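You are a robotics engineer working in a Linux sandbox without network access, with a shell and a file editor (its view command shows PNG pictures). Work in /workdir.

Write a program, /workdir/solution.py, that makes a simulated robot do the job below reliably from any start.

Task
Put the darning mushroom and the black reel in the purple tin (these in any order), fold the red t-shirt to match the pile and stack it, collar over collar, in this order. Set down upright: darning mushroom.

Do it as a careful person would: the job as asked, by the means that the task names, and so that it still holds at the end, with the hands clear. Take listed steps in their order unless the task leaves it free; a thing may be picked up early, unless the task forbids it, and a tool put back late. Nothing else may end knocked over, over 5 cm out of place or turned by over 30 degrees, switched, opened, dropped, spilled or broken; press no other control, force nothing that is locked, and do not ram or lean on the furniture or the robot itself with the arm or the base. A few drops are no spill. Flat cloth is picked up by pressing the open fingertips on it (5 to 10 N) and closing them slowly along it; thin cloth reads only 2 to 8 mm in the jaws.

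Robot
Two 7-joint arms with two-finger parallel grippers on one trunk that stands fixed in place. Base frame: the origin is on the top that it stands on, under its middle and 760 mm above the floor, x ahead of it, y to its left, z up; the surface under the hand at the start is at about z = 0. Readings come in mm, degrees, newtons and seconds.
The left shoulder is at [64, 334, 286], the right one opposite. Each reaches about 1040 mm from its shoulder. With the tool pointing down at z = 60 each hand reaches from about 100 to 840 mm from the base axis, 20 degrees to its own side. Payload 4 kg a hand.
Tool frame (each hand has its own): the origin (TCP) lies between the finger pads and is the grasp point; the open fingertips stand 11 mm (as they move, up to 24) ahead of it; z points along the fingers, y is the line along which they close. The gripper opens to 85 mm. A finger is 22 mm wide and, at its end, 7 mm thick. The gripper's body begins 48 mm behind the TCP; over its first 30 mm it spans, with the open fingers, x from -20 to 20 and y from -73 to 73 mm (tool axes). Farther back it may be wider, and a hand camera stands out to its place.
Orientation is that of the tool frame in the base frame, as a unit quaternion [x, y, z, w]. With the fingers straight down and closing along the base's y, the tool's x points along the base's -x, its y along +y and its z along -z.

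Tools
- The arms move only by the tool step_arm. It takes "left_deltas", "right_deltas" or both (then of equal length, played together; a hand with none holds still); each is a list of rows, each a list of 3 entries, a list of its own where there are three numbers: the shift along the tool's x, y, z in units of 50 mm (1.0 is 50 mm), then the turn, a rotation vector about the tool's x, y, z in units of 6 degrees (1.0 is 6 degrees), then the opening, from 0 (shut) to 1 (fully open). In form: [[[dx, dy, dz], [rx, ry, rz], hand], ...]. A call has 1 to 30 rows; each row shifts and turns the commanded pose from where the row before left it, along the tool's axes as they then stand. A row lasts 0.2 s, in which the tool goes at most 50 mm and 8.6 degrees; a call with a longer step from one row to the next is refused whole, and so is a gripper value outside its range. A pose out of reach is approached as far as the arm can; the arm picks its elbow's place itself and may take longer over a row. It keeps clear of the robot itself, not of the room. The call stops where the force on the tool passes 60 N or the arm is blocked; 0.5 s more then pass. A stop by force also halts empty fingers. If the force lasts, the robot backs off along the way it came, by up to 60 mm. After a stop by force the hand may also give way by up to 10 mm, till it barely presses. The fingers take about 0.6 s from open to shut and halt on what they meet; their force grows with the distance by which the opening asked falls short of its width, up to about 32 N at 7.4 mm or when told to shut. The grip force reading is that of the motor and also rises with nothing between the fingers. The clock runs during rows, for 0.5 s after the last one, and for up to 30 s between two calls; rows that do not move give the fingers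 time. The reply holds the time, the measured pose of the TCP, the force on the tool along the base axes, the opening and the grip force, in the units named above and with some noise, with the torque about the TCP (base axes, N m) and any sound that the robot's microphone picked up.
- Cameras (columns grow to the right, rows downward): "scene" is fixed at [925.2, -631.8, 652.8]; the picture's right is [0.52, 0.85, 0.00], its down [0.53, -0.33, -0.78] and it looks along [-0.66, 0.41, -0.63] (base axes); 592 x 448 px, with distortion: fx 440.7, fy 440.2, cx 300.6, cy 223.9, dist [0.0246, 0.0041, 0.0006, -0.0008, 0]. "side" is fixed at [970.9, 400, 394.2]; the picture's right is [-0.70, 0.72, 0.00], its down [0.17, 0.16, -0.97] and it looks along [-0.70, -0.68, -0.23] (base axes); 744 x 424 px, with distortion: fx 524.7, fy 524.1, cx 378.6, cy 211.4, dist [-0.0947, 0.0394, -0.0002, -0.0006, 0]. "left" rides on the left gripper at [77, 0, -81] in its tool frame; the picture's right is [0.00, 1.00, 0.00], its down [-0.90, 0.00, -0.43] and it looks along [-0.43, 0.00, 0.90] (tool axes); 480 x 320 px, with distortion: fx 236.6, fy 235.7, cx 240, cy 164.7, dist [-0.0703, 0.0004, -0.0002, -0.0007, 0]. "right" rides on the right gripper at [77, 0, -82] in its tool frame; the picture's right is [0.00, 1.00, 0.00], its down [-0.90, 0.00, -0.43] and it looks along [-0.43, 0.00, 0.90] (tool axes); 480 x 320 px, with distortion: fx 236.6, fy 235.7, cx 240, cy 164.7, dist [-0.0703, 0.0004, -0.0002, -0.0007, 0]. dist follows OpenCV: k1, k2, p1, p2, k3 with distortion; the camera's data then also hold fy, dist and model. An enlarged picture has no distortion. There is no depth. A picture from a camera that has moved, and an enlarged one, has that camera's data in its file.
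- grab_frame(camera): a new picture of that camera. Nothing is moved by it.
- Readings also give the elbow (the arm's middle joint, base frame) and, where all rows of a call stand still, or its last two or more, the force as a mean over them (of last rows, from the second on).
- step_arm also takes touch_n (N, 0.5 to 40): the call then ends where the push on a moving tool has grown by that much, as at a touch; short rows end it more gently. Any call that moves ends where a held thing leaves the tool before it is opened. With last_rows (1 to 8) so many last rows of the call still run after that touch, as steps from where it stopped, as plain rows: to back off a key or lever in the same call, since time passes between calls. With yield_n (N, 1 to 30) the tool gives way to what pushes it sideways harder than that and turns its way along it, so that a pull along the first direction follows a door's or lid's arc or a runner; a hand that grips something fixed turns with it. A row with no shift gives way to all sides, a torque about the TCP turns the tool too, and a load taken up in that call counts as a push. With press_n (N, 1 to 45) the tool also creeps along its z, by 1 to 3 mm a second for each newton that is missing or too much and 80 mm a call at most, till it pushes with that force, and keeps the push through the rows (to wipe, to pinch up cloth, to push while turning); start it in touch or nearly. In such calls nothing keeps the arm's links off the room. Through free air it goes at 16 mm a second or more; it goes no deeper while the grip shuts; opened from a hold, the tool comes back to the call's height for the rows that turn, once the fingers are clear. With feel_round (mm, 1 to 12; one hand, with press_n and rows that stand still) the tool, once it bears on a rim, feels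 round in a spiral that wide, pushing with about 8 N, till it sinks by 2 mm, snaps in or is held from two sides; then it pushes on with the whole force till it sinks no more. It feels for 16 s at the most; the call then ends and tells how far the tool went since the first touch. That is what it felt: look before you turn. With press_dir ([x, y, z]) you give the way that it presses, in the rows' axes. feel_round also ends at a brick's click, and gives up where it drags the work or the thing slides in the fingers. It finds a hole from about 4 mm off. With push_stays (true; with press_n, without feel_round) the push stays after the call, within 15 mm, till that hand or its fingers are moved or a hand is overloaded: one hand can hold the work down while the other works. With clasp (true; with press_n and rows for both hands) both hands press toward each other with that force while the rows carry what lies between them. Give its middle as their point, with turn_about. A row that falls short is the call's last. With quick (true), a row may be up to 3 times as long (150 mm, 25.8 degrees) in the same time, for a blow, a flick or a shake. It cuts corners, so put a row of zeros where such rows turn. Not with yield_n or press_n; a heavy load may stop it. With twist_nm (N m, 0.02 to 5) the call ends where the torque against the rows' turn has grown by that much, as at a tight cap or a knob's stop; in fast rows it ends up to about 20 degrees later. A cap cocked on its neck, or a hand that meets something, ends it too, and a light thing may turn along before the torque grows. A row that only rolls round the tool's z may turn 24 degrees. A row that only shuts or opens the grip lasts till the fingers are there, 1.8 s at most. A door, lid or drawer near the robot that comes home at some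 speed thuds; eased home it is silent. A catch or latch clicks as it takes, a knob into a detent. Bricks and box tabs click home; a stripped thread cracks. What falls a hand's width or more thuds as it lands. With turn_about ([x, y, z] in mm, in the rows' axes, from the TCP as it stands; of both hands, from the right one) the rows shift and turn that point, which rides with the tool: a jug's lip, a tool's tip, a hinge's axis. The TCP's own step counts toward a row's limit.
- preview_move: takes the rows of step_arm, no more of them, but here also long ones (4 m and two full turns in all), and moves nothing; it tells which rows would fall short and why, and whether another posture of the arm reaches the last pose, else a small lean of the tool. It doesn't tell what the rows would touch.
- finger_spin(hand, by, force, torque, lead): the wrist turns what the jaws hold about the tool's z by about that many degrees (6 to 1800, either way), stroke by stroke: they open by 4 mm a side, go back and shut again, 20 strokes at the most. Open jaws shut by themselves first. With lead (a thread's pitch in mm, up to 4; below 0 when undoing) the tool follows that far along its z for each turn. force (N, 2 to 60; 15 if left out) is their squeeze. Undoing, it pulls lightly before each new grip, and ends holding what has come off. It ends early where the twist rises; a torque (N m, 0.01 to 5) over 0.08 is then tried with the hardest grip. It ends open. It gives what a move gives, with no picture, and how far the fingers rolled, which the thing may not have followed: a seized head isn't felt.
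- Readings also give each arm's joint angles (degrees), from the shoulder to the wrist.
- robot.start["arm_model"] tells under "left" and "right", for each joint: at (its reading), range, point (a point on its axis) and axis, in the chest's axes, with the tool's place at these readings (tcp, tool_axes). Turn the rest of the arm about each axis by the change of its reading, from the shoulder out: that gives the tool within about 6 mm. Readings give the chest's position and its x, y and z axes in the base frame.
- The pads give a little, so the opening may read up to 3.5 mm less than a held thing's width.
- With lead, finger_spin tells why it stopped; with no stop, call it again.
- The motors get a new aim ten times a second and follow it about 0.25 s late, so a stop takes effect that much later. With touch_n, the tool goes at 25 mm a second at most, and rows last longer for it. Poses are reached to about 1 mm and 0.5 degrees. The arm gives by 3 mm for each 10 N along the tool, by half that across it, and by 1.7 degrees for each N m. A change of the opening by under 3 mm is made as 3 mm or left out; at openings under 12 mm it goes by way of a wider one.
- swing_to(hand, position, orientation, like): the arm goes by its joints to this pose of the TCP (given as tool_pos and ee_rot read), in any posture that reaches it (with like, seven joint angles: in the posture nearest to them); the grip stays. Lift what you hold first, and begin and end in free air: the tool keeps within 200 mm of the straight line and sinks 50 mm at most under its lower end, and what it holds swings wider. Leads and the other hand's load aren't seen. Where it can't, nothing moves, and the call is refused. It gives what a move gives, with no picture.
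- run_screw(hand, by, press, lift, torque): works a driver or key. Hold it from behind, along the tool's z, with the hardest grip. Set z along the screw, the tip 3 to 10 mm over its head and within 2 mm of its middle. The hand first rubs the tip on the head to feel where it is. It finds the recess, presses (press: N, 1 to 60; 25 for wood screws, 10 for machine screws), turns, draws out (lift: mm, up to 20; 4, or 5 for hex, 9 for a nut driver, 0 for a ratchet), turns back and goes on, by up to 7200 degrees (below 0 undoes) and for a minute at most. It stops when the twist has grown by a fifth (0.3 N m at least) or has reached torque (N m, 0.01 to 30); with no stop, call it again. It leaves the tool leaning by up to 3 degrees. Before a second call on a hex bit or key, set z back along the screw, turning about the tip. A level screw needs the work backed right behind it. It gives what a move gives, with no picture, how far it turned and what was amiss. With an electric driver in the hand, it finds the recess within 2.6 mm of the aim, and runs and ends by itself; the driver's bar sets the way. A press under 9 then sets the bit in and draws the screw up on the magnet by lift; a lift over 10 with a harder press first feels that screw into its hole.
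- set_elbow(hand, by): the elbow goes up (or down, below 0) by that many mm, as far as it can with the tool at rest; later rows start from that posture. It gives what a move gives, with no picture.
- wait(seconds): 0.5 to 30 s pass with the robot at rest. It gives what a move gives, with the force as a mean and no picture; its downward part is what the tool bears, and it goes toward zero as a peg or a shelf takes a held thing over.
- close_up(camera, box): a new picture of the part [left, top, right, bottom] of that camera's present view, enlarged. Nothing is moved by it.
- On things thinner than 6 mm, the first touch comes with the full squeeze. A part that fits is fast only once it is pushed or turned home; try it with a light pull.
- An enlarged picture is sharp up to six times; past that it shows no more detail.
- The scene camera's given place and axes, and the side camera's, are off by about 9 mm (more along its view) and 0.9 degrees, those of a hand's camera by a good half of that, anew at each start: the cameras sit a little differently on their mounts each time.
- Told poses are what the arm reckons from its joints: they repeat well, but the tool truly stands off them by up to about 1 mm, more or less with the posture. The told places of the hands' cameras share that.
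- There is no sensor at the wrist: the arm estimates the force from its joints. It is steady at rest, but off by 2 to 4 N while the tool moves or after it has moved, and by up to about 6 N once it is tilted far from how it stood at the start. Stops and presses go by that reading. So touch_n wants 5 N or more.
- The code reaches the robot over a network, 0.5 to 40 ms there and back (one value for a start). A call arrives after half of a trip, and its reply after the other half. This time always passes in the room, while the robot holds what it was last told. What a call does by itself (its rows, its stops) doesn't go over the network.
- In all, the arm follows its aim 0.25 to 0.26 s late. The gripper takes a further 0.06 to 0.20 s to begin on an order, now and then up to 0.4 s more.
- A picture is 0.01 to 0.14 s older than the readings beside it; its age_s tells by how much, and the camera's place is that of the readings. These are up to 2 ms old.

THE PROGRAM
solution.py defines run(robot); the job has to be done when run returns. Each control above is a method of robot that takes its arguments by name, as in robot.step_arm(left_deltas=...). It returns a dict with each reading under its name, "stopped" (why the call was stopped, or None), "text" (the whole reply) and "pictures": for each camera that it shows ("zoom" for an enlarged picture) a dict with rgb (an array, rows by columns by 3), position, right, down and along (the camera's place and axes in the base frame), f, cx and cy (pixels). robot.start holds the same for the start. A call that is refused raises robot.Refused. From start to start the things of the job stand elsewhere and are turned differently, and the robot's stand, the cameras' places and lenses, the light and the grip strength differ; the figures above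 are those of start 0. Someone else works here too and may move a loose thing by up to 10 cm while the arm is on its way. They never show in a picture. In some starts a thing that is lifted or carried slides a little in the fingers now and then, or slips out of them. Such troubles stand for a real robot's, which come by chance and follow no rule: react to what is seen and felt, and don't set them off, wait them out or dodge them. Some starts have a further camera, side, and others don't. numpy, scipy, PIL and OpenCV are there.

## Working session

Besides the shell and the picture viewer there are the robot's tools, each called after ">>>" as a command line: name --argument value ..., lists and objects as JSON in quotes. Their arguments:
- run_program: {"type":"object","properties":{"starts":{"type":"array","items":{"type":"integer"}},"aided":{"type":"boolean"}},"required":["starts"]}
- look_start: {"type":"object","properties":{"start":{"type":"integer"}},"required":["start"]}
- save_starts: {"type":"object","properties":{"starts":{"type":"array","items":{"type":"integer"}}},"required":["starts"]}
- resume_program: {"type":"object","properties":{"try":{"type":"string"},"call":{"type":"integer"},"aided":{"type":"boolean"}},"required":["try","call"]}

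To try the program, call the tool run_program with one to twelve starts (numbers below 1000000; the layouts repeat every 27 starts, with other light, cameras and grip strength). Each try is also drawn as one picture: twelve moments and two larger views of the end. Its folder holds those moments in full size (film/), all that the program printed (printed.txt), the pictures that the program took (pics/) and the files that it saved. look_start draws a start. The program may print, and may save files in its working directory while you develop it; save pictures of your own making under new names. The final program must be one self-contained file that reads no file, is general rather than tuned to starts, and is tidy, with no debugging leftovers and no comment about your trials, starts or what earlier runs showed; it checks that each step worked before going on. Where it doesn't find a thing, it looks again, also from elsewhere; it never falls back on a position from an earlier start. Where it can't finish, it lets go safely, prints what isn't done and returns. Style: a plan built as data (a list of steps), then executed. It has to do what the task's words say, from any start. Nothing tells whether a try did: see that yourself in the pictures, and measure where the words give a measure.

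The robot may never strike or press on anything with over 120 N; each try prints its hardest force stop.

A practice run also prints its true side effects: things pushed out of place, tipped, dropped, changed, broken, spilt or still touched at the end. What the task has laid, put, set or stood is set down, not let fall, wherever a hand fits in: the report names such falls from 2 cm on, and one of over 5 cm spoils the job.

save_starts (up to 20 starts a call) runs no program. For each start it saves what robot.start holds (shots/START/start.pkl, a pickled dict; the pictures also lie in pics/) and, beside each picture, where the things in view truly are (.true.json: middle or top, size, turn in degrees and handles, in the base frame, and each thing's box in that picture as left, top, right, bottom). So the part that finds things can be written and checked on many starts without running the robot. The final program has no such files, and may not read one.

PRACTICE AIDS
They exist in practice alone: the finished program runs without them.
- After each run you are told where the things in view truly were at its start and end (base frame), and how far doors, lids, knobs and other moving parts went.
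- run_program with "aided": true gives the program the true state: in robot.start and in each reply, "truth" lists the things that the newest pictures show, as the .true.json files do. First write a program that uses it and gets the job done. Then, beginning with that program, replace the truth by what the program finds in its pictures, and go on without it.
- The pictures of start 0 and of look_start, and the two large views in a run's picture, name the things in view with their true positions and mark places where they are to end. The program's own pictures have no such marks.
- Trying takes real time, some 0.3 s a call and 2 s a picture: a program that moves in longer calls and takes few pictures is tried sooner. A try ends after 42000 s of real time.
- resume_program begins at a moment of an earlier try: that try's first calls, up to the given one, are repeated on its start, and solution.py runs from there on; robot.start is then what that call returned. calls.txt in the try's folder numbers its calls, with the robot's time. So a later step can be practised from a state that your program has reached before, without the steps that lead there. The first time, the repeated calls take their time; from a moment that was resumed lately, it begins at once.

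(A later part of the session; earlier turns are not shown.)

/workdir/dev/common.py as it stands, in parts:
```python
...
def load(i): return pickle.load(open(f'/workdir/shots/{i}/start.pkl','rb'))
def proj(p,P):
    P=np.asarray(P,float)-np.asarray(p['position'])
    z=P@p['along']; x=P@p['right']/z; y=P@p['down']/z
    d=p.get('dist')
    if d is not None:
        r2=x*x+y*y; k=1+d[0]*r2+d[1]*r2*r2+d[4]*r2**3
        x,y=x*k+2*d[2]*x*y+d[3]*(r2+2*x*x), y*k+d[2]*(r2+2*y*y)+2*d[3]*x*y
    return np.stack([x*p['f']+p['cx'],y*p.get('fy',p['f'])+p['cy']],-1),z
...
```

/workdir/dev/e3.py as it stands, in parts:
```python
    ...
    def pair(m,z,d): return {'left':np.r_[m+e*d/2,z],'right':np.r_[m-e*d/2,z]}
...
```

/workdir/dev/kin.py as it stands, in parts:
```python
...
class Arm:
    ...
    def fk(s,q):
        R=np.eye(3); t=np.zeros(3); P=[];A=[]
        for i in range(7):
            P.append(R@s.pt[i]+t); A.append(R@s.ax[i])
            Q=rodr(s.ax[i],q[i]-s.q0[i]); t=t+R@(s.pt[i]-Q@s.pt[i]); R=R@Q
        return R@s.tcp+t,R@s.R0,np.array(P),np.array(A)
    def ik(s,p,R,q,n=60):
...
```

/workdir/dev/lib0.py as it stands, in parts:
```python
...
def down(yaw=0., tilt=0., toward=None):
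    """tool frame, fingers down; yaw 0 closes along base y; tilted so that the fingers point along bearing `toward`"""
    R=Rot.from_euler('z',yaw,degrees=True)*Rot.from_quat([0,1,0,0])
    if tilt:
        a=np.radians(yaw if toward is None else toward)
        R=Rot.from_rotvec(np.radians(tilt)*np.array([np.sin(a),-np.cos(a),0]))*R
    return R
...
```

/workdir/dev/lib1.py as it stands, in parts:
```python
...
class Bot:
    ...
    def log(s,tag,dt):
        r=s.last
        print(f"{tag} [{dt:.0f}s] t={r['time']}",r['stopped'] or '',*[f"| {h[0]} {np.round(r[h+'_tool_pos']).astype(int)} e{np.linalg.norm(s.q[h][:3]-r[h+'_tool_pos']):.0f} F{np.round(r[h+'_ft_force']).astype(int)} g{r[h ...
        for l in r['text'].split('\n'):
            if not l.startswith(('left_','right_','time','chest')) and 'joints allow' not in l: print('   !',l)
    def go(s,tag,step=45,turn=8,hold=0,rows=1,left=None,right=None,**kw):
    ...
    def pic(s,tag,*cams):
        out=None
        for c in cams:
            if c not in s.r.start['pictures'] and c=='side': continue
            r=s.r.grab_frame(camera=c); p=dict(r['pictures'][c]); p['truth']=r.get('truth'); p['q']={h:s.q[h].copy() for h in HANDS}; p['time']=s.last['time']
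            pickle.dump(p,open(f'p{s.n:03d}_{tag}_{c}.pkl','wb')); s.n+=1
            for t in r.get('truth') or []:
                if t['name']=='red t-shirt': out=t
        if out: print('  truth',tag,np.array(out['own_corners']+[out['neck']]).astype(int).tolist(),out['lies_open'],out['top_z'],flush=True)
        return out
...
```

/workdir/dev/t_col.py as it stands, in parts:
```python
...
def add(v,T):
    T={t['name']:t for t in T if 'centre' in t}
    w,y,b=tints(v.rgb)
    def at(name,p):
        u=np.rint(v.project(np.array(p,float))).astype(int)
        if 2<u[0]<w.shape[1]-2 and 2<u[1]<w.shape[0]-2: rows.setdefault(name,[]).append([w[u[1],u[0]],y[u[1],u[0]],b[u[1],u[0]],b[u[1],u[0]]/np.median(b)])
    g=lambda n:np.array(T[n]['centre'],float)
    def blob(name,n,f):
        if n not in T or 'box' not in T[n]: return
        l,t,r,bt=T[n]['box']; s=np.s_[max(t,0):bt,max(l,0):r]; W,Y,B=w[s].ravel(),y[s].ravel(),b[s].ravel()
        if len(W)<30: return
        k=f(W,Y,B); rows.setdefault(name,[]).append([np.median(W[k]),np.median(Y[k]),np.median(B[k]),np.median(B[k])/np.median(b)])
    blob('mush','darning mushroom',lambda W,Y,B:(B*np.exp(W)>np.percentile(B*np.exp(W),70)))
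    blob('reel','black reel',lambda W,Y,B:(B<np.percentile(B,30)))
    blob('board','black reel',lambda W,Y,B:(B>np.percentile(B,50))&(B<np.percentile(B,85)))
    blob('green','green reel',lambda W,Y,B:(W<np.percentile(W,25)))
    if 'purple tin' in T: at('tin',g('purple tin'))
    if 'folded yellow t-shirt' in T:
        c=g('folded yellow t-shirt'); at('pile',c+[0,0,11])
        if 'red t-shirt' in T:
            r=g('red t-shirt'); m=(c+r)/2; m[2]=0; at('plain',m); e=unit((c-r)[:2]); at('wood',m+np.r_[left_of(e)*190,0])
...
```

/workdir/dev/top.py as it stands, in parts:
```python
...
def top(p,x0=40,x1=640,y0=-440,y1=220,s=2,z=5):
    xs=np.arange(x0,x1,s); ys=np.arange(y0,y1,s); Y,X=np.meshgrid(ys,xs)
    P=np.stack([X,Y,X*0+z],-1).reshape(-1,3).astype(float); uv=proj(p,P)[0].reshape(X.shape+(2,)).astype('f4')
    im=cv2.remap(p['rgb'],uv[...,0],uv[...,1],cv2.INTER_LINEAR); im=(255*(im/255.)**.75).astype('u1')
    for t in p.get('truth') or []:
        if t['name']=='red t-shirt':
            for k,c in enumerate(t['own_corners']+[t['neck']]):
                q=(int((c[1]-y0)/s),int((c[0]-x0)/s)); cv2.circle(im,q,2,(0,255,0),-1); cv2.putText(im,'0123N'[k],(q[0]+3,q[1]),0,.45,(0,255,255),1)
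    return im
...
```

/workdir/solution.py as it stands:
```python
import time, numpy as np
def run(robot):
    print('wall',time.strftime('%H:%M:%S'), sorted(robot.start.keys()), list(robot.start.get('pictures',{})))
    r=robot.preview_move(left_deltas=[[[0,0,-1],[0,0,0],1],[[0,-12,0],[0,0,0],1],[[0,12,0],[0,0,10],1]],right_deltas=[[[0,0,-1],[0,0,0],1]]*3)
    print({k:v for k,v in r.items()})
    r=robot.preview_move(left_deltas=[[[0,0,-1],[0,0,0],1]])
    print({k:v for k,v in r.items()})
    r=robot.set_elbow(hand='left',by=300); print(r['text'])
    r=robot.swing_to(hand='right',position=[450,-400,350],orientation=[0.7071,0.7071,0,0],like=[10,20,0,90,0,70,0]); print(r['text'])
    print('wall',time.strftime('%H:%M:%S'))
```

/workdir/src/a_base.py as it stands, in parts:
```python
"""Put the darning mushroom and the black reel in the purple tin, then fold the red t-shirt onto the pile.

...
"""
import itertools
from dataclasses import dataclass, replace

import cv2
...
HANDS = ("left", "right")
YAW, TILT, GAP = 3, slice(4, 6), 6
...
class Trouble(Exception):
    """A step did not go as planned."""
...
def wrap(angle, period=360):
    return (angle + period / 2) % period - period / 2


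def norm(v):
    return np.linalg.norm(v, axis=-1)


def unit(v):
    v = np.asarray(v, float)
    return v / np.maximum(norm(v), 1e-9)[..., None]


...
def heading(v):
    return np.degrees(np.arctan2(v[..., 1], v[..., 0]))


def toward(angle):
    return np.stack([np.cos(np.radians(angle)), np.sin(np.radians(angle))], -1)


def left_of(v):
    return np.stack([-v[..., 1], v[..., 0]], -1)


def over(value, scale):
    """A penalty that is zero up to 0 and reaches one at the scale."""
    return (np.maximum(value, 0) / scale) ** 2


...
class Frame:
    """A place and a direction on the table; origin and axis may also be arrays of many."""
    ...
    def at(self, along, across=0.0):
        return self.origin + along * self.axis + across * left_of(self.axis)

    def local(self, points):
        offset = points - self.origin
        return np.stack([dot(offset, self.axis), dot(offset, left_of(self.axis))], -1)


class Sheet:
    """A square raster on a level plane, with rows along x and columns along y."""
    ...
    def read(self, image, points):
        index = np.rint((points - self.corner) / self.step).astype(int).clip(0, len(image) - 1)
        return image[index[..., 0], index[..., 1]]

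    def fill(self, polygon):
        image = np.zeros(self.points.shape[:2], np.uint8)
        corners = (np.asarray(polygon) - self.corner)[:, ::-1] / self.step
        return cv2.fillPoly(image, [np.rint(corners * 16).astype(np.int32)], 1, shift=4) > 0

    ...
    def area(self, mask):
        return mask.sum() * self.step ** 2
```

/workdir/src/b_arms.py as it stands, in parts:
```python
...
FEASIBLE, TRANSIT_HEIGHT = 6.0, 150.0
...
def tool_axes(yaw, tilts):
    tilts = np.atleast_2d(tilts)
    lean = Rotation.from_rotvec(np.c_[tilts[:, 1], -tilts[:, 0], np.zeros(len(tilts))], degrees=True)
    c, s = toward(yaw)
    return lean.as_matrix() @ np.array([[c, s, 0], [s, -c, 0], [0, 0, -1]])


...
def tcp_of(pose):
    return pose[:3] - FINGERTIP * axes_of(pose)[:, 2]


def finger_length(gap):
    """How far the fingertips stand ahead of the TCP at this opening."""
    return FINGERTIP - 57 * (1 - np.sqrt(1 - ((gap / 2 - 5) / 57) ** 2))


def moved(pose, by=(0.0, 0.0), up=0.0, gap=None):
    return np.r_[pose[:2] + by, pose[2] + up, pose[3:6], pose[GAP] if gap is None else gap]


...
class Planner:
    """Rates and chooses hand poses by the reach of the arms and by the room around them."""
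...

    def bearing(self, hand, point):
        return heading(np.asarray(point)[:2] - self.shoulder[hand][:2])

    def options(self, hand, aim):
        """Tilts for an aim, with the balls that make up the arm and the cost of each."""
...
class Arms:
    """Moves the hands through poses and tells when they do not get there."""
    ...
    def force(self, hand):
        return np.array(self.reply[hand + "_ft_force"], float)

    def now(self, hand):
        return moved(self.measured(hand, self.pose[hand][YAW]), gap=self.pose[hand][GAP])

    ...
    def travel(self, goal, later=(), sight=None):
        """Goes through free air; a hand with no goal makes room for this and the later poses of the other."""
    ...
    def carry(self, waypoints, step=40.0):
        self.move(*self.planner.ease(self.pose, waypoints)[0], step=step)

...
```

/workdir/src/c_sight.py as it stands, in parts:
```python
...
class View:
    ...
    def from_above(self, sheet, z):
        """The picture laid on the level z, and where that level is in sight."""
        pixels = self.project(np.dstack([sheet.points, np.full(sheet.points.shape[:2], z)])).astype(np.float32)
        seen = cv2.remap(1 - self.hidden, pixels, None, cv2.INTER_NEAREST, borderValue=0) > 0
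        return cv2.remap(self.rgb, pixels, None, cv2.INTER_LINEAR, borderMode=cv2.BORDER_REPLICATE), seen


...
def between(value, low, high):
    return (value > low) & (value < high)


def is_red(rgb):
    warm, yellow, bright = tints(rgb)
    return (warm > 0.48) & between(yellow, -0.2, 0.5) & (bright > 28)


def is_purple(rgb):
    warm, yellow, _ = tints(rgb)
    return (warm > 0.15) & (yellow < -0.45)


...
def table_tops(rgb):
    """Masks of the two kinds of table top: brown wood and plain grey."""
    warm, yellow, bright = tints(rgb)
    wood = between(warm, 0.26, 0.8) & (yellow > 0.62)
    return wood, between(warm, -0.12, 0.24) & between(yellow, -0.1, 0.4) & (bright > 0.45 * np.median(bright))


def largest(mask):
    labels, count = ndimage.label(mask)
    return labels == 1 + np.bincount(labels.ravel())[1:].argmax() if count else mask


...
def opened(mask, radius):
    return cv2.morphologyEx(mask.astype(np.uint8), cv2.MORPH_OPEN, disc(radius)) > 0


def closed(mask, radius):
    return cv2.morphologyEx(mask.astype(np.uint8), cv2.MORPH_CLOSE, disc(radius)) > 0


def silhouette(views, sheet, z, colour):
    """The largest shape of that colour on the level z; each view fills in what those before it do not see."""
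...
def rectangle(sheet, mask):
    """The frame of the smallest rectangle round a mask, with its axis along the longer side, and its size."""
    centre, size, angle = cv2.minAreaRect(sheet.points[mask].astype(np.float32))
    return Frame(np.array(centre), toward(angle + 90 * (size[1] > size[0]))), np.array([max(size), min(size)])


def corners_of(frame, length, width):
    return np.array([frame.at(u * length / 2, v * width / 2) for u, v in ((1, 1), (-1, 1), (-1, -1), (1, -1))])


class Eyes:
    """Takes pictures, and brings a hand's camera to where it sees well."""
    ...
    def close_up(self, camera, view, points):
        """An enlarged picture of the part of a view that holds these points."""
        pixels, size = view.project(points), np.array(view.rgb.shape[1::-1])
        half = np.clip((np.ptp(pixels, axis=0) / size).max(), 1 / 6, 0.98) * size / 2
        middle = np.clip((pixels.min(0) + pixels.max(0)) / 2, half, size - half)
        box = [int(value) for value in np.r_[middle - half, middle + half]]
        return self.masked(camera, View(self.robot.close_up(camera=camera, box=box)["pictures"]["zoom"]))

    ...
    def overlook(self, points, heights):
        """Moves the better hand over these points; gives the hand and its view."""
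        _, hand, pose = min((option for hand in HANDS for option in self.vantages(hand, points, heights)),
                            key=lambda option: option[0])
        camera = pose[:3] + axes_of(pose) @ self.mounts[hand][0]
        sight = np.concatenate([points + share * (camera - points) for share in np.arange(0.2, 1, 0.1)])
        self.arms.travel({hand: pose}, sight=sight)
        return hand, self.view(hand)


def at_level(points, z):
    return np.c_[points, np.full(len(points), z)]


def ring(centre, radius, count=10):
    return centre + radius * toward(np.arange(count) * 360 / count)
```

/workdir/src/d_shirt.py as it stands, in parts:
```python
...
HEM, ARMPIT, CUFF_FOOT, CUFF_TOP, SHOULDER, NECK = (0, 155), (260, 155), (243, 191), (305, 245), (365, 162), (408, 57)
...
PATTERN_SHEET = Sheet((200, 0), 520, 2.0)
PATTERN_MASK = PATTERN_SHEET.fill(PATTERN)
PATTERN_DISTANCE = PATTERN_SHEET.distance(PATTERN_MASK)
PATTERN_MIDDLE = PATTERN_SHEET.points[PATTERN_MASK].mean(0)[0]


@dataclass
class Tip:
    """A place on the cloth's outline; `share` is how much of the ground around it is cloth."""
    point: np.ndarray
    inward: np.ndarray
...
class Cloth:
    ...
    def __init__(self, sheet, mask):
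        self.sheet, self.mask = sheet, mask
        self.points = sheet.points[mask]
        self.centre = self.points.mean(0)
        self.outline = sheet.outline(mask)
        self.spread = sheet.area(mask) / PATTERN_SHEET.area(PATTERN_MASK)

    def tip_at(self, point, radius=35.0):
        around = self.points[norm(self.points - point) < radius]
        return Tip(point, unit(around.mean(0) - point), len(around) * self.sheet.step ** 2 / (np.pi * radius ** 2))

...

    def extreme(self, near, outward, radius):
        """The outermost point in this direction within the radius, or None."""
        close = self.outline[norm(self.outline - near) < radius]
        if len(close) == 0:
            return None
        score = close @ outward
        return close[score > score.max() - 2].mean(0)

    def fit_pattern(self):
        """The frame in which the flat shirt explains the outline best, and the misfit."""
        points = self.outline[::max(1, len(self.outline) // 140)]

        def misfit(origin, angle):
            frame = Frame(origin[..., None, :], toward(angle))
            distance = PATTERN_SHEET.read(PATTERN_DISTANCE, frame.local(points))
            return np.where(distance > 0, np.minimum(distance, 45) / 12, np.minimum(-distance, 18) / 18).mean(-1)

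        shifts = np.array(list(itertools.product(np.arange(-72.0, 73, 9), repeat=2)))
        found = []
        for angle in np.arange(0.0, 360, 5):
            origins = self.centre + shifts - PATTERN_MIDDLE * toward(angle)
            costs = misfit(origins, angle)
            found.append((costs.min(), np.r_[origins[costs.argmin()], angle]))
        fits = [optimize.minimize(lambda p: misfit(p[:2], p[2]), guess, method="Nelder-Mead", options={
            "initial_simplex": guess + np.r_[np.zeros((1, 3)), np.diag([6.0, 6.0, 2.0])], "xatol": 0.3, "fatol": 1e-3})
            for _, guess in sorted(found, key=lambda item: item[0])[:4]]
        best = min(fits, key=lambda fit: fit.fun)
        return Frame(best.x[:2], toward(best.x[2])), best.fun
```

```bash
cd /workdir; python3 - <<'E'
p='src/c_sight.py'; s=open(p).read()
s=s.replace('''        return hand, self.view(hand)

''','''        return hand, self.view(hand)

    def search(self, colour, z, area):
        """The rough place of a coloured thing of about that area, from where the cameras are or from elsewhere."""
        sheet = Sheet((400, 0), 700, 5.0)
        places = itertools.product((350, 620), (0, -330, 330))
        for view in itertools.chain(map(self.view, self.fixed[:1] + list(HANDS)), (
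                self.overlook(at_level(ring(np.array(place), 200), 0), (560,))[1] for place in places)):
            mask = silhouette([view], sheet, z, colour)[0]
            if sheet.area(mask) > 0.35 * area:
                return sheet.points[mask].mean(0)
        raise Trouble("a thing of the job is nowhere to be seen")

    def inspect(self, colour, z, area, expected, heights=(360, 440, 520, 600)):
        """The whole shape of a coloured thing from above: the hand that saw it, its view, the raster and the mask."""
        for attempt in range(4):
            centre = (expected.min(0) + expected.max(0)) / 2
            hand, view = self.overlook(at_level(expected + (30 + 15 * attempt) * unit(expected - centre), z), heights)
            sheet = Sheet(centre, 440, 2.0)
            mask, known = silhouette([view], sheet, z, colour)
            if sheet.area(mask) < 0.3 * area:
                expected = ring(self.search(colour, z, area), 150)
            elif attempt == 3 or known[ndimage.binary_dilation(mask, iterations=4)].all():
                return hand, view, sheet, mask
            else:
                outline = sheet.outline(mask)
                expected = outline[::len(outline) // 14]
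        raise Trouble("a thing of the job is nowhere to be seen")

''')
open(p,'w').write(s)

p='src/d_shirt.py'; s=open(p).read()
a=s.index('    def extreme'); b=s.index('    def fit_pattern')
s=s[:a]+s[b:]
s=s.replace('''        self.spread = sheet.area(mask) / PATTERN_SHEET.area(PATTERN_MASK)
''','''        self.spread = sheet.area(mask) / SHIRT_AREA
        self.distances = sheet.distance(mask)

    def distance(self, points):
        return self.sheet.read(self.distances, points)

    def ends(self):
        """The two points of the outline that lie farthest apart."""
        points = self.outline[::3]
        apart = norm(points[:, None] - points)
        return points[list(np.unravel_index(apart.argmax(), apart.shape))]
''')
s=s.replace('''PATTERN_MIDDLE =''','''SHIRT_AREA = PATTERN_SHEET.area(PATTERN_MASK)
PATTERN_MIDDLE =''')
s=s.replace('''

@dataclass
class Tip''','''CORNERS = {(name, side): np.array(place, float) * [1, side]
           for name, place in (("hem", HEM), ("cuff", CUFF_TOP)) for side in (1, -1)}
CORNER_INWARD = {(name, side): unit(way) * [1, side]
                 for name, way in (("hem", (1, -1)), ("cuff", (-0.1, -1))) for side in (1, -1)}


@dataclass
class Tip''')
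s=s.rstrip()+'''

    def corners(self, frame):
        """The tips that lie where the flat shirt has its corners."""
        found, tips = {}, self.tips()
        for corner, place in CORNERS.items():
            inward = frame.at(*CORNER_INWARD[corner]) - frame.origin
            near = [tip for tip in tips if norm(tip.point - frame.at(*place)) < 48 and tip.inward @ inward > 0.5]
            if near:
                found[corner] = min(near, key=lambda tip: norm(tip.point - frame.at(*place)) + 200 * tip.share)
        return found

    def lies_flat(self, frame):
        """Whether the neck, the hem and the sides are where the flat shirt has them."""
        marks = [(388, 0, 14), (0, 0, 20)] + [(u, side * v, slack) for side in (1, -1) for u, v, slack in (
            (404, 60, 14), (394, 92, 14), (0, 75, 22), (70, 155, 28), (140, 155, 28), (210, 155, 28))]
        return self.spread > 0.86 and all(abs(self.distance(frame.at(u, v))) < slack for u, v, slack in marks)


def shows_front(view, frame):
    """Whether the deep front neckline is to be seen in a close view of the collar."""
    return False


'''
open(p,'w').write(s)
E
cat > src/e_desk.py <<'E'
# ---------------------------------------------------------------- the desk

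PILE_TOP, PILE_AREA, CLUTTER_HEIGHT = 51.0, 43000.0, 70.0


class Desk:
    """The pile, with its axis from collar to bottom edge, and the free part of the table beside it."""

    def __init__(self, eyes):
        self.eyes = eyes
        self.pile = self.pile_size = None
        self.shirt_place = eyes.search(is_red, 20, 0.2 * SHIRT_AREA)
        views = [self.find_pile(ring(eyes.search(is_yellow, PILE_TOP, PILE_AREA), 160))]
        across = self.pile.local(self.shirt_place)[1]
        for along in (-40, -290):
            strip = corners_of(Frame(self.pile.at(along, across), self.pile.axis), 330, 660)
            views.append(eyes.overlook(at_level(strip, 0), (520, 600))[1])
        self.sheet = Sheet(self.pile.at(-150, across), 800, 4.0)
        free = self.free_ground(views)
        self.clearances = self.sheet.distance(~free & (self.overhang(self.sheet.points) < -10))
        self.places = self.sheet.points[::6, ::6][free[::6, ::6]]

    def find_pile(self, expected):
        hand, view, sheet, mask = self.eyes.inspect(is_yellow, PILE_TOP, PILE_AREA, expected)
        frame, size = rectangle(sheet, opened(mask, 3))
        if not 0.75 < size.prod() / PILE_AREA < 1.3:
            raise Trouble("the pile is not seen clearly")
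        close = self.eyes.close_up(hand, view, at_level(corners_of(frame, *size + 30), PILE_TOP))
        light = np.log(close.from_above(sheet, PILE_TOP)[0].sum(-1) + 9.0)
        creases = np.abs(cv2.GaussianBlur(light, (0, 0), 1) - cv2.GaussianBlur(light, (0, 0), 5))
        along, across = np.moveaxis(frame.local(sheet.points), -1, 0)
        ends = [creases[between(size[0] / 2 - way * along, 18, 75) & (np.abs(across) < 60)].mean() for way in (1, -1)]
        self.pile, self.pile_size = Frame(frame.origin, frame.axis * np.sign(ends[1] - ends[0])), size
        return view

    def overhang(self, points):
        """How far points lie beyond the table, which is trusted only as far out as the pile's board reaches."""
        return dot(points - self.pile.origin, self.pile.axis) - (self.pile_size[0] / 2 + 20)

    def free_ground(self, views):
        sheet = self.sheet
        wood, plain, shirt = (np.zeros(sheet.points.shape[:2], bool) for _ in range(3))
        for view in views:
            rgb, seen = view.from_above(sheet, 0)
            for mask, match in zip((wood, plain, shirt), (*table_tops(rgb), is_red(rgb))):
                mask |= match & seen
        shirt = sheet.distance(largest(opened(shirt, 2))) < 25
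        blocked = sheet.fill(corners_of(self.pile, *self.pile_size + 44)) | (self.overhang(sheet.points) > 0)
        for centre, radius, _ in self.eyes.planner.columns:
            blocked |= norm(sheet.points - centre) < radius + 5
        plain = largest(opened(closed(plain, 1) & ~blocked, 3) | shirt)
        free = closed(opened(wood, 1) | plain, 3) & ~blocked
        labels = ndimage.label(~free)[0]
        specks = (np.bincount(labels.ravel()) * sheet.step ** 2 < 700)[labels]
        return largest(opened(free | specks, 12))

    def heights(self, points):
        return CLUTTER_HEIGHT * (self.sheet.read(self.clearances, points) < 25)

    def crowding(self, points, overhang=0.0):
        """A cost for cloth at these places."""
        return over(18 - self.sheet.read(self.clearances, points), 12) + over(self.overhang(points) - overhang, 12)


E
cat > src/f_tin.py <<'E'
# ---------------------------------------------------------------- the tin

BOARD_TOP, TIN_FLOOR, TIN_RIM, TIN_SIZE = 9.0, 13.0, 45.0, np.array([150.0, 100.0])


@dataclass(frozen=True)
class Thing:
    """A round thing that stands upright; its profile lists (height, radius) from the foot up."""
    name: str
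    colour: object
    profile: tuple
    grip_height: float
    grip_width: float
    slot: float

    def find(self, view, near, radius, base):
        """Its place and how well the picture matches there, from 0 to 1."""
        sheet = Sheet(near, radius + 70, 1.5)
        rgb, seen = view.from_above(sheet, base)
        evidence = (self.colour(rgb) & seen).astype(np.float32)
        place = near
        for reach in (radius, 15):
            patch = Sheet((0, 0), 120, sheet.step)
            eye = view.position - np.r_[place, base]
            rims = [(ring(np.zeros(2), r, 16) * eye[2] - eye[:2] * h) / (eye[2] - h) for h, r in self.profile]
            solid = np.any([patch.fill(cv2.convexHull(np.r_[a, b].astype(np.float32))[:, 0])
                            for a, b in zip(rims, rims[1:])], 0)
            around = between(patch.distance(solid), 2, 11)
            score = cv2.filter2D(evidence, -1, (solid / solid.sum() - around / around.sum()).astype(np.float32))
            score[norm(sheet.points - place) > reach] = -1
            place = sheet.points[score > score.max() - 0.02].mean(0)
        return place, score.max()

    def obstacles(self, place, base):
        return [(place, radius, base + height) for height, radius in self.profile[1:]]


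MUSHROOM = Thing("darning mushroom", is_pale_wood, ((0, 26), (6, 27), (15, 10), (64, 9)), 50, 18, 32)
REEL = Thing("black reel", is_black, ((0, 12), (40, 12)), 33, 24, -32)


class Tin:
    """Puts things into the purple tin."""

    def __init__(self, eyes):
        self.eyes, self.arms, self.planner = eyes, eyes.arms, eyes.planner
        self.frame = Frame(eyes.search(is_purple, TIN_RIM, TIN_SIZE.prod()), np.array([1.0, 0.0]))
        self.places = {}

    def level(self, place):
        return TIN_FLOOR if (np.abs(self.frame.local(place)) < TIN_SIZE / 2 - 8).all() else BOARD_TOP

    def track(self, view):
        """Fits the tin's rim to a view that may show only a part of it."""
        sheet = Sheet(self.frame.origin, 220, 2.0)
        rgb, seen = view.from_above(sheet, TIN_RIM)
        purple = is_purple(rgb) & seen
        if sheet.area(purple) < 0.25 * TIN_SIZE.prod():
            raise Trouble("the tin is out of sight")
        evidence, patch, fits = (purple - 0.5 * (seen & ~purple)).astype(np.float32), Sheet((0, 0), 120, 2.0), []
        eye = view.position - np.r_[self.frame.origin, BOARD_TOP]
        for angle in heading(self.frame.axis) + np.arange(-90, 90, 3):
            rim = corners_of(Frame(np.zeros(2), toward(angle)), *TIN_SIZE)
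            foot = 0.96 * rim + (eye[:2] - rim) * (TIN_RIM - BOARD_TOP) / eye[2]
            solid = patch.fill(cv2.convexHull(np.r_[rim, foot].astype(np.float32))[:, 0])
            score = cv2.filter2D(evidence, -1, solid.astype(np.float32))
            fits.append((score.max(), Frame(sheet.points[score > score.max() - 5].mean(0), toward(angle))))
        self.frame = max(fits, key=lambda fit: fit[0])[1]

    def look_for(self, thing):
        """Finds the tin and a thing in or around it, from above and then from other sides."""
        centre = self.places.get(thing, self.frame.origin)
        for shift in np.r_[np.zeros((1, 2)), ring(np.zeros(2), 140, 4)]:
            _, view = self.eyes.overlook(at_level(ring(centre + shift, 190), BOARD_TOP), (420, 480))
            with suppress(Trouble):
                self.track(view)
            matches = {other: other.find(view, centre + shift, 260, BOARD_TOP) for other in (MUSHROOM, REEL)}
            self.places.update({other: place for other, (place, match) in matches.items() if match > 0.4})
            if matches[thing][1] > 0.4:
                return
        raise Trouble(f"the {thing.name} is not to be seen standing")

    def target(self, thing):
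        """Its half of the tin, or the half that the other thing leaves free."""
        inside = [place for other, place in self.places.items() if other != thing and self.level(place) == TIN_FLOOR]
        halves = [self.frame.at(way * thing.slot) for way in (1, -1)]
        if inside:
            return max(halves, key=lambda half: norm(half - inside[0]))
        return min(halves, key=lambda half: self.planner.reach_of_either(half))

    def grasp_options(self, hand, thing, place, base, yaw, leans):
        """Costs of holding the thing there with the hand leaning about its closing line, and the aim."""
        tilts = leans[:, None] * toward(yaw)
        axes = tool_axes(yaw, tilts)
        centre = np.r_[place, base + thing.grip_height]
        aim = Aim(centre + FINGERTIP * axes[..., 2], yaw, thing.grip_width + 30, tilts=tilts)
        half = aim.gap / 2
        fingers = centre + np.array([(x, side * y, z) for x in (-13, 13) for side in (1, -1) for y, z in (
            (half + 7, 22), (half + 12, 0), (half + 24, -20), (66, -45), (73, -70))]) @ axes.transpose(0, 2, 1)
        rim = corners_of(self.frame, *TIN_SIZE)
        obstacles = [(a + share * (b - a), 4, TIN_RIM) for a, b in zip(rim, np.roll(rim, 1, 0))
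                     for share in np.arange(0, 1, 0.1)]
        for other, spot in self.places.items():
            obstacles += other.obstacles(spot, self.level(spot)) if other != thing else []
        room = np.min([np.hypot((norm(fingers[..., :2] - spot) - radius).clip(0), (fingers[..., 2] - top).clip(0))
                       for spot, radius, top in obstacles], (0, 2))
        raised = replace(aim, point=aim.point + [0, 0, 70])
        return (np.maximum(self.planner.options(hand, aim)[2], self.planner.options(hand, raised)[2])
                + over(14 - room, 6)), aim

    def plan(self, thing, hands):
        """The hand and its poses for taking the thing and for setting it down, with the same lean."""
        leans, best = np.arange(-48.0, 49, 6), None
        place, target = self.places[thing], self.target(thing)
        for hand in hands:
            yaws = self.planner.bearing(hand, place) + np.arange(-150, 151, 15)
            picks = [self.grasp_options(hand, thing, place, self.level(place), yaw, leans) for yaw in yaws]
            puts = [self.grasp_options(hand, thing, target, TIN_FLOOR, yaw, leans) for yaw in yaws]
            for (pick_cost, pick), (put_cost, put) in itertools.product(picks, puts):
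                cost = (pick_cost + put_cost + abs(put.yaw - pick.yaw) / 120
                        + abs(pick.yaw - self.arms.pose[hand][YAW]) / 300)
                if best is None or cost.min() < best[0]:
                    best = cost.min(), hand, *(aim.pose(aim.tilts, cost.argmin()) for aim in (pick, put))
        if best[0] > 4 * FEASIBLE:
            raise Trouble(f"no hand can get at the {thing.name}")
        return best[1:]

    def approach(self, thing):
        """Hovers over the thing until a close look finds it under the fingers."""
        for _ in range(3):
            planned = self.places[thing]
            hand, pick, put = self.plan(thing, HANDS)
            self.arms.travel({hand: moved(pick, up=75)}, later=[{hand: pick}, {hand: put}])
            place, match = thing.find(self.eyes.view(hand), planned, 120, self.level(planned))
            if match < 0.35:
                break
            self.places[thing] = place
            if norm(place - planned) < 20:
                return hand, moved(pick, place - planned), put
        raise Trouble(f"the {thing.name} is not where it was seen")

    def check_hold(self, hand, thing):
        if abs(self.arms.gap(hand) - thing.grip_width) > 8:
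            raise Trouble(f"the {thing.name} is not in the fingers")

    def is_stowed(self, thing):
        return thing in self.places and self.level(self.places[thing]) == TIN_FLOOR

    def stow(self, thing):
        self.look_for(thing)
        if self.is_stowed(thing):
            return
        hand, pick, put = self.approach(thing)
        arms, target, clear = self.arms, self.target(thing), TIN_RIM + 14 - BOARD_TOP
        arms.move({hand: moved(pick, up=45)}, {hand: moved(pick, up=15)}, {hand: pick}, step=25)
        arms.shift([hand], gap=thing.grip_width + 8)
        arms.shift([hand], gap=0, rows=4)
        self.check_hold(hand, thing)
        pick, put = moved(pick, gap=0), moved(put, gap=0)
        arms.move({hand: moved(pick, up=clear)}, {hand: moved(put, up=clear - 4)}, step=20)
        self.check_hold(hand, thing)
        self.track(self.eyes.view(hand))
        put = moved(put, self.target(thing) - target)
        arms.move({hand: moved(put, up=clear - 4)}, {hand: moved(put, up=12)}, step=15)
        arms.move({hand: moved(put, up=-12)}, step=3, touch_n=5)
        arms.shift([hand], gap=thing.grip_width + 16, rows=4)
        arms.shift([hand], up=90, step=25)
        self.places[thing], match = thing.find(self.eyes.view(hand), self.target(thing), 90, TIN_FLOOR)
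        if match < 0.35 or not self.is_stowed(thing):
            raise Trouble(f"the {thing.name} is not seen standing in the tin")


E
cat > src/g_cloth.py <<'E'
# ---------------------------------------------------------------- handling cloth

PINCH_GAP, INSET, LAYER = 40.0, 24.0, 1.7
LEANS = np.arange(-54.0, 55, 6)


@dataclass
class Hold:
    """A pinch at an edge: the inner finger comes down on the spot and the outer one sweeps the edge up to it."""
    spot: np.ndarray
    inward: np.ndarray
    layers: int = 2
    ground: float = 0.0

    def aim(self, yaw):
        extra = LAYER * (self.layers - 2)
        side = left_of(self.inward)
        tilts = LEANS[:, None] * side + np.degrees(np.arcsin(extra / PINCH_GAP)) * self.inward
        lean = np.radians(LEANS)
        height = (self.ground + 0.5 + extra / 2 + 10 * np.abs(np.sin(lean))
                  - (FINGERTIP - finger_length(PINCH_GAP)) * np.cos(lean))
        place = self.spot - PINCH_GAP / 2 * self.inward + (10 * np.cos(lean) * (5 * lean).clip(-1, 1))[:, None] * side
        return Aim(np.c_[place, height], yaw, PINCH_GAP, tilts=tilts)

    def shut(self, pose):
        """The pose in which the jaws have closed on the inner finger."""
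        return moved(pose, (PINCH_GAP / 2 - 2) * self.inward, 2.5 + LAYER * (self.layers - 2) / 2, 0)


def hold_at(tip, inset=INSET):
    return Hold(tip.point + inset * tip.inward, tip.inward)


@dataclass
class Move:
    """Pinch, carry along a course of ({hand: point}, turn), and let go with a stroke that flattens the edge."""
    holds: dict
    course: list
    stroke: np.ndarray
    outcome: np.ndarray
    span: float = 0.0
    cost: float = 0.0
    pinches: dict = None
    path: list = None


def laying_course(holds, span, frame, side, depth, level=0.0):
    """Lifts the cloth till it hangs, and lowers it while moving, so that it trails along the frame's axis."""
    spots = {hand: hold.spot for hand, hold in holds.items()}
    across = {hand: side * span / 2 * (1 if hand == "left" else -1) for hand in holds}
    if len(holds) == 2:
        turn = wrap(heading(side * left_of(frame.axis)) - heading(spots["left"] - spots["right"]))
    else:
        turn = wrap(heading(frame.axis) - heading(*(hold.inward for hold in holds.values())))
    course = [({hand: np.r_[frame.at(along, across[hand]), level + height] for hand in holds}, turn)
              for along, height in ((depth + 35, depth + 20), (depth / 2 + 10, depth / 2), (50, 48), (0, 10))]
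    middle, top = np.mean(list(spots.values()), 0), frame.at(depth + 35)
    lift = Frame(middle + 0.3 * (top - middle), toward(heading(side * left_of(frame.axis)) - 0.7 * turn))
    return [({hand: np.r_[lift.at(side * across[hand]), level + 0.75 * depth] for hand in holds}, 0.3 * turn)] + course


def folding_course(holds, landings, rest):
    """Arcs over which the held edges turn over to their landing places and come to rest at that height."""
    course = []
    for angle in np.radians([35, 70, 110, 145, 180]):
        share = (1 - np.cos(angle)) / 2
        course.append(({hand: np.r_[hold.spot + share * (landings[hand] - hold.spot),
                                    4 + share * (rest - 4) + (6 + 0.35 * norm(landings[hand] - hold.spot)) * np.sin(angle)]
                        for hand, hold in holds.items()}, 0.0))
    return course


class ClothHands:
    """Plans and makes moves with cloth in one hand or both."""

    def __init__(self, eyes):
        self.eyes, self.arms, self.planner = eyes, eyes.arms, eyes.planner

    def yaws(self, hand, hold):
        bearing = self.planner.bearing(hand, hold.spot)
        turn = wrap(heading(hold.inward) + 90 - bearing, 180)
        return [bearing + turn] + [bearing + turn - 180 * np.sign(turn)] * int(abs(turn) > 25)

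    def plan(self, move, bound=np.inf):
        """The move with the cheapest hand poses filled in, or None if it costs more than the bound."""
        best = None
        for yaws in itertools.product(*(self.yaws(hand, hold) for hand, hold in move.holds.items())):
            yaws = dict(zip(move.holds, yaws))
            pinches, pinch_cost = self.planner.fit({h: hold.aim(yaws[h]) for h, hold in move.holds.items()})
            path, worst = [], 0.0
            for points, turn in move.course:
                if move.cost + pinch_cost + worst >= bound:
                    break
                aims, twist = {}, 0.0
                for hand, point in points.items():
                    bearing = self.planner.bearing(hand, point)
                    yaw = np.clip(yaws[hand] + turn, bearing - 130, bearing + 130)
                    twist += ((yaw - yaws[hand] - turn) / 25) ** 2 * (len(points) - 0.97)
                    aims[hand] = Aim(point, yaw)
                    if points is move.course[-1][0]:
                        heights = 10 * np.abs(np.sin(np.radians(LEANS)))
                        aims[hand] = Aim(point + heights[:, None] * [0, 0, 1], yaw, tilts=LEANS[:, None] * toward(yaw))
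                poses, cost = self.planner.fit(aims)
                path.append(poses)
                worst = max(worst, cost + twist)
            if move.cost + pinch_cost + worst < bound:
                bound = move.cost + pinch_cost + worst
                best = replace(move, cost=bound, pinches=pinches, path=path)
        return best

    def choose(self, moves, limit=3 * FEASIBLE):
        """The cheapest of these moves, or None if all of them cost more than the limit."""
        best = None
        for move in sorted(moves, key=lambda move: move.cost):
            best = self.plan(move, best.cost if best else limit) or best
        return best

    def correction(self, hand, hold, cloth):
        """How far the edge lies from where it was seen before, by a close look from the hovering hand."""
        sheet = Sheet(hold.spot, 100, 1.0)
        rgb, seen = self.eyes.view(hand).from_above(sheet, hold.ground + 2 * hold.layers)
        red = opened(is_red(rgb), 1)
        nearest = ndimage.distance_transform_edt(~seen, return_distances=False, return_indices=True)
        distance = sheet.distance(red[tuple(nearest)])
        edge = cloth.outline[norm(cloth.outline - (hold.spot - INSET * hold.inward)) < 38]
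        shifts = np.array(list(itertools.product(np.arange(-24.0, 25), repeat=2)))
        misfit = np.abs(sheet.read(distance, edge + shifts[:, None])).clip(0, 10).mean(1) if len(edge) else 0
        shift = shifts[(misfit + 0.06 * norm(shifts)).argmin()]
        if sheet.read(distance, hold.spot + shift) > -3 or np.min(misfit) > 6:
            raise Trouble("the cloth is not where it was seen")
        return shift

    def check_holds(self, hands):
        if any(self.arms.gap(hand) < 0.9 for hand in hands):
            raise Trouble("the cloth is not in the fingers")

    def pinch(self, move, cloth):
        arms = self.arms
        arms.travel({hand: moved(pose, up=70) for hand, pose in move.pinches.items()}, [move.pinches] + move.path)
        shifts = {hand: self.correction(hand, hold, cloth) for hand, hold in move.holds.items()}
        arms.move(*({hand: moved(pose, shifts[hand], up) for hand, pose in move.pinches.items()}
                    for up in (35, 14, 5, 0)))
        relief = {hand: 0.3 * max(0.0, arms.force(hand)[2] - 14) for hand in move.holds}
        arms.move({hand: moved(hold.shut(arms.pose[hand]), up=relief[hand]) for hand, hold in move.holds.items()},
                  rows=5)
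        self.check_holds(move.holds)

    def stretch(self, span):
        """Raises the two holds and draws them apart to this span, or till the cloth is taut; gives the span."""
        arms = self.arms
        arms.carry([self.planner.fit({hand: Aim(pose[:3] + [0, 0, 90], pose[YAW], liked=pose[TILT])
                                      for hand, pose in arms.pose.items()})[0]])
        line = arms.pose["left"][:2] - arms.pose["right"][:2]
        if span < norm(line) + 6:
            return norm(line)
        widening = unit(line) * (span - norm(line)) / 2
        slack = arms.move(self.planner.fit({
            hand: Aim(pose[:3] + np.r_[widening * way, 0], pose[YAW], liked=pose[TILT])
            for (hand, pose), way in zip(arms.pose.items(), (1, -1))})[0], step=5, touch_n=5)
        self.check_holds(HANDS)
        return norm(arms.pose["left"][:2] - arms.pose["right"][:2]) - (0 if slack else 10)

    def perform(self, move, cloth):
        arms, path = self.arms, move.path
        self.pinch(move, cloth)
        if move.span:
            span = self.stretch(move.span)
            inward = [unit(poses["right"][:2] - poses["left"][:2]) * (move.span - span) / 2 for poses in path]
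            path = [{"left": moved(poses["left"], shift), "right": moved(poses["right"], -shift)}
                    for poses, shift in zip(path, inward)]
        arms.carry(path)
        self.check_holds(move.holds)
        self.let_go(move.holds, move.stroke)

    def let_go(self, hands, stroke):
        steps = ((0, 0, 18), (0, 0, 30), (0, 0, 30), (0, 0, 30), (0.3, 0, 30), (0.65, 1, 30), (1, 4, 30),
                 (1.1, 25, 30), (1.1, 70, 30))
        self.arms.move(*({hand: moved(self.arms.pose[hand], share * stroke, up, gap) for hand in hands}
                         for share, up, gap in steps))


E
```

```text
(no output)
```

```bash
cd /workdir; python3 - <<'E'
p='src/b_arms.py'; s=open(p).read()
s=s.replace('''    def bearing(self, hand, point):''','''    def reach_of_either(self, points):
        return np.minimum(*(self.reach(hand, points, 0) for hand in HANDS))

    def reach_of_both(self, left, right, z=0):
        """A quick rating of many pairs of places, which also keeps the arms from crossing."""
        from_left, from_right = (unit((left + right) / 2 - self.shoulder[hand][:2]) for hand in HANDS)
        crossing = np.abs(wrap(heading(left - right) - heading(from_right - from_left)))
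        return self.reach("left", left, z) + self.reach("right", right, z) + over(crossing - 35, 28)

    def bearing(self, hand, point):''')
open(p,'w').write(s)
p='src/a_base.py'; s=open(p).read()
s=s.replace('import itertools\n','import itertools\nfrom contextlib import suppress\n')
open(p,'w').write(s)
p='src/g_cloth.py'; s=open(p).read()
s=s.replace('''def laying_course(holds, span, frame, side, depth, level=0.0):''','''def laying_course(holds, span, frame, side, depth, level=0.0):''')
s=s.replace('''    lift = Frame(middle + 0.3 * (top - middle), toward(heading(side * left_of(frame.axis)) - 0.7 * turn))
    return [({hand: np.r_[lift.at(side * across[hand]), level + 0.75 * depth] for hand in holds}, 0.3 * turn)] + course
''','''    lift = Frame(middle + 0.3 * (top - middle), toward(heading(side * left_of(frame.axis)) - 0.7 * turn))
    height = depth + level + 20 if level else 0.75 * depth
    return [({hand: np.r_[lift.at(side * across[hand]), height] for hand in holds}, 0.3 * turn)] + course
''')
open(p,'w').write(s)
E
cat > src/h_spread.py <<'E'
# ---------------------------------------------------------------- spreading the shirt

FOLD_HOLD, FURTHER_MOVE = 58.0, 5.0
LINE_SHAPE = np.array([(-30, 0), (120, 55), (250, 70), (380, 70), (490, 30), (490, -30), (380, -70), (250, -70), (120, -55)])
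LONG_SHAPE = np.array([(0, 250), (100, 240), (200, 210), (290, 150), (290, 0), (290, -150), (200, -210), (100, -240),
                       (0, -250), (-15, -120), (-15, 0), (-15, 120)])
DEEP_SHAPE = np.array([(-10, 170), (120, 200), (250, 235), (350, 220), (440, 170), (440, 0), (440, -170), (350, -220),
                       (250, -235), (120, -200), (-10, -170), (-20, -60), (-20, 60)])
FLAT_SHAPE = np.r_[PATTERN, [(u, side * v) for side in (1, -1) for u, v in ((0, 50), (0, 105), (85, 155), (170, 155))]]


def spot_of(corner, face=1):
    """Where a corner is pinched, in the frame of a shirt that lies face down (1) or face up (-1)."""
    return (CORNERS[corner] + INSET * CORNER_INWARD[corner]) * [1, face]


class Relay:
    """Laying the shirt flat by two of its corners, with a given face down."""

    def __init__(self, pair, face):
        self.pair, self.face = pair, face
        left, right = (spot_of(corner, face) for corner in pair)
        middle, trailing = (left + right) / 2, left_of(unit(right - left))
        self.side = np.sign(trailing @ ([PATTERN_MIDDLE, 0] - middle))
        self.held = Frame(middle, self.side * trailing)
        self.span, self.shape = norm(left - right), self.held.local(FLAT_SHAPE)

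    def result(self, frames):
        """The shirt's frames after it has been laid from these frames of the held line."""
        origin, ahead = (frames.at(*self.held.local(np.array(point))) for point in ((0.0, 0.0), (1.0, 0.0)))
        return Frame(origin, ahead - origin)


class Placer:
    """Finds where on the desk the shirt can be laid so that the next moves are in reach."""

    def __init__(self, desk, planner):
        self.desk, self.planner = desk, planner
        pairs = [pair for pair in itertools.permutations(CORNERS, 2) if pair[0][0] == pair[1][0] or pair[0][1] == pair[1][1]]
        self.relays = [Relay(pair, face) for pair in pairs for face in (1, -1)]
        self.finishes, self.rankings = None, {}

    def rank(self, hands, span, side, shape, afterwards, overhang, count=4):
        """The best frames for the held line, with the cloth of this shape trailing along their axes."""
        angles = np.arange(0.0, 360, 10)
        frames = Frame(np.repeat(self.desk.places, len(angles), 0), np.tile(toward(angles), (len(self.desk.places), 1)))
        depth = shape[:, 0].max()

        def reach(along, z):
            if len(hands) == 1:
                return self.planner.reach(hands[0], frames.at(along), z)
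            return self.planner.reach_of_both(frames.at(along, side * span / 2), frames.at(along, -side * span / 2), z)

        cost = np.maximum(reach(0, 0), reach(depth + 35, depth + 20))
        keep = np.argsort(cost + self.desk.crowding(frames.at(depth * 0.9), 40))[:len(cost) // 5]
        frames, cost = Frame(frames.origin[keep], frames.axis[keep]), cost[keep]
        cost += np.max([self.desk.crowding(frames.at(u, v), overhang) for u, v in shape], 0)
        cost += 0.4 * np.max([self.desk.crowding(frames.at(u + 35, v), 200) for u, v in shape if u > depth / 2], 0)
        cost += afterwards(frames)
        ranking = []
        while len(ranking) < count:
            best = Frame(frames.origin[cost.argmin()], frames.axis[cost.argmin()])
            ranking.append((cost.min(), best))
            cost[(norm(frames.origin - best.origin) < 70) & (frames.axis @ best.axis > 0.95)] = np.inf
        return ranking

    def folding_cost(self, frames):
        """A cost for folding and stacking a shirt that lies face down in these frames."""
        reach = self.planner
        sides = [reach.reach_of_either(frames.at(u, side * v)) + self.desk.crowding(frames.at(u, side * v), 5)
                 for side in (1, -1) for u, v in ((10, 150), (305, 235))]
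        ends = [reach.reach_of_both(frames.at(u, FOLD_HOLD), frames.at(u, -FOLD_HOLD)) for u in (20, 325)]
        turn = np.abs(wrap(heading(frames.axis) - heading(self.desk.pile.axis)))
        return np.max(sides, 0) + np.max(ends, 0) + over(turn - 55, 22)

    def rank_relay(self, relay, afterwards):
        return self.rank(HANDS, relay.span, relay.side, relay.shape, lambda frames: afterwards(relay.result(frames)), 0)

    def finishing_cost(self, frames, face):
        """A cost for getting from a flat shirt to one that can be folded, with at most one more move."""
        if self.finishes is None:
            self.finishes = [(relay, self.rank_relay(relay, self.folding_cost)[0][0]) for relay in self.relays
                             if relay.face == 1 and "hem" in (relay.pair[0][0], relay.pair[1][0])]
        costs = [FURTHER_MOVE + cost + self.planner.reach_of_both(*(frames.at(*spot_of(c, face)) for c in relay.pair))
                 for relay, cost in self.finishes]
        return np.min(costs + [self.folding_cost(frames)] * (face == 1), 0)

    def relay_frames(self, relay):
        if relay not in self.rankings:
            unfinished = relay.pair[0][0] == relay.pair[1][0] == "cuff"
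            self.rankings[relay] = self.rank_relay(
                relay, lambda frames: self.finishing_cost(frames, relay.face) + 2 * FURTHER_MOVE * unfinished)
        return self.rankings[relay]

    def line_frames(self, hand):
        def afterwards(frames):
            ends = frames.at(0), frames.at(440)
            return np.minimum(self.planner.reach_of_both(*ends), self.planner.reach_of_both(*ends[::-1]))
        if hand not in self.rankings:
            self.rankings[hand] = self.rank([hand], 0, 1, LINE_SHAPE, afterwards, 0)
        return self.rankings[hand]

    def sheet_frames(self, span, side, shape):
        def afterwards(frames):
            far = shape[:, 0].max() - 30
            return 0.4 * self.planner.reach_of_both(frames.at(far, side * 150), frames.at(far, -side * 150))
        if (span, side) not in self.rankings:
            self.rankings[span, side] = self.rank(HANDS, span, side, shape, afterwards, 10)
        return self.rankings[span, side]


class Spreader:
    """Turns the heap into a flat shirt, face down, one looked-at move after the other."""

    def __init__(self, shirt):
        self.shirt, self.hands = shirt, shirt.hands
        self.placer = Placer(shirt.desk, shirt.hands.planner)
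        self.last, self.blind_lays = None, 0

    @staticmethod
    def laying(holds, span, side, shape, ranking, extra=0.0):
        for cost, frame in ranking:
            yield Move(holds, laying_course(holds, span, frame, side, shape[:, 0].max()), -25 * frame.axis,
                       np.array([frame.at(u, v) for u, v in shape]), span, 0.7 * cost + extra)

    def usable(self, tip):
        return self.shirt.desk.overhang(tip.point) < 12

    def drags(self, cloth):
        """Hanging the shirt from one tip and drawing it out into a line."""
        for tip in filter(self.usable, cloth.tips()[:4] or [cloth.tip_at(cloth.ends()[0])]):
            for hand in HANDS:
                yield from self.laying({hand: hold_at(tip)}, 0, 1, LINE_SHAPE, self.placer.line_frames(hand)[:2],
                                       40 * (tip.share - 0.2) + 0.5)

    def stretches(self, tips, extra=0.0):
        """Stretching the shirt between two tips, whichever corners they may be."""
        span, shape = (460, LONG_SHAPE) if norm(tips[0].point - tips[1].point) > 345 else (290, DEEP_SHAPE)
        for order, side in itertools.product(itertools.permutations(tips), (1, -1)):
            holds = {hand: hold_at(tip, 22) for hand, tip in zip(HANDS, order)}
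            if all(map(self.usable, tips)) and self.hands.planner.reach_of_both(*(t.point for t in order)) < 14:
                yield from self.laying(holds, span, side, shape, self.placer.sheet_frames(span, side, shape)[:2], extra)

    def untanglings(self, cloth):
        """The two ends of a line; after a stretch, the tip that hung lowest and one of those that were held."""
        tips = cloth.tips()
        if self.last is None or len(tips) < 2 or self.blind_lays >= 3:
            return
        held = [pose[:2] for pose in self.last.path[-1].values()]
        near = [min(tips, key=lambda tip: norm(tip.point - spot) + 150 * tip.share) for spot in held]
        if len(held) == 1:
            far = max(tips, key=lambda tip: norm(tip.point - held[0]) - 200 * tip.share)
        else:
            line = Frame(held[0], unit(held[1] - held[0]))
            far = max(tips, key=lambda tip: abs(line.local(tip.point)[1]) - 500 * tip.share)
        for tip, thickness in zip(near, self.hands.thicknesses):
            if norm(tip.point - far.point) > (300 if len(held) == 1 else 170):
                yield from self.stretches((tip, far), 15 * tip.share + 0.8 * thickness - 7)

    def relayings(self, corners, face):
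        """Laying the shirt flat by two neighbouring corners that are in sight."""
        for relay in self.placer.relays:
            tips = [corners.get((name, side * face)) for name, side in relay.pair]
            if all(tips) and all(map(self.usable, tips)) and self.hands.planner.reach_of_both(
                    *(tip.point for tip in tips)) < 14:
                holds = {hand: hold_at(tip) for hand, tip in zip(HANDS, tips)}
                yield from self.laying(holds, relay.span + 12, relay.side, relay.shape, self.placer.relay_frames(relay))

    def spread(self):
        """Gives the frame of the flat shirt."""
        self.last = None
        for _ in range(16):
            cloth, move = self.shirt.look(), None
            frame, misfit = cloth.fit_pattern() if cloth.spread > 0.58 else (None, 1.0)
            if misfit < 0.63:
                face = self.shirt.face(frame)
                if face == 1 and cloth.lies_flat(frame) and self.placer.folding_cost(frame) < 2 * FEASIBLE:
                    return frame
                move = self.hands.choose(self.relayings(cloth.corners(frame), face), 6 * FEASIBLE)
            if move is None:
                move = self.hands.choose(self.untanglings(cloth))
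                self.blind_lays += 1
            if move is None:
                move, self.blind_lays = self.hands.choose(self.drags(cloth), 6 * FEASIBLE), 0
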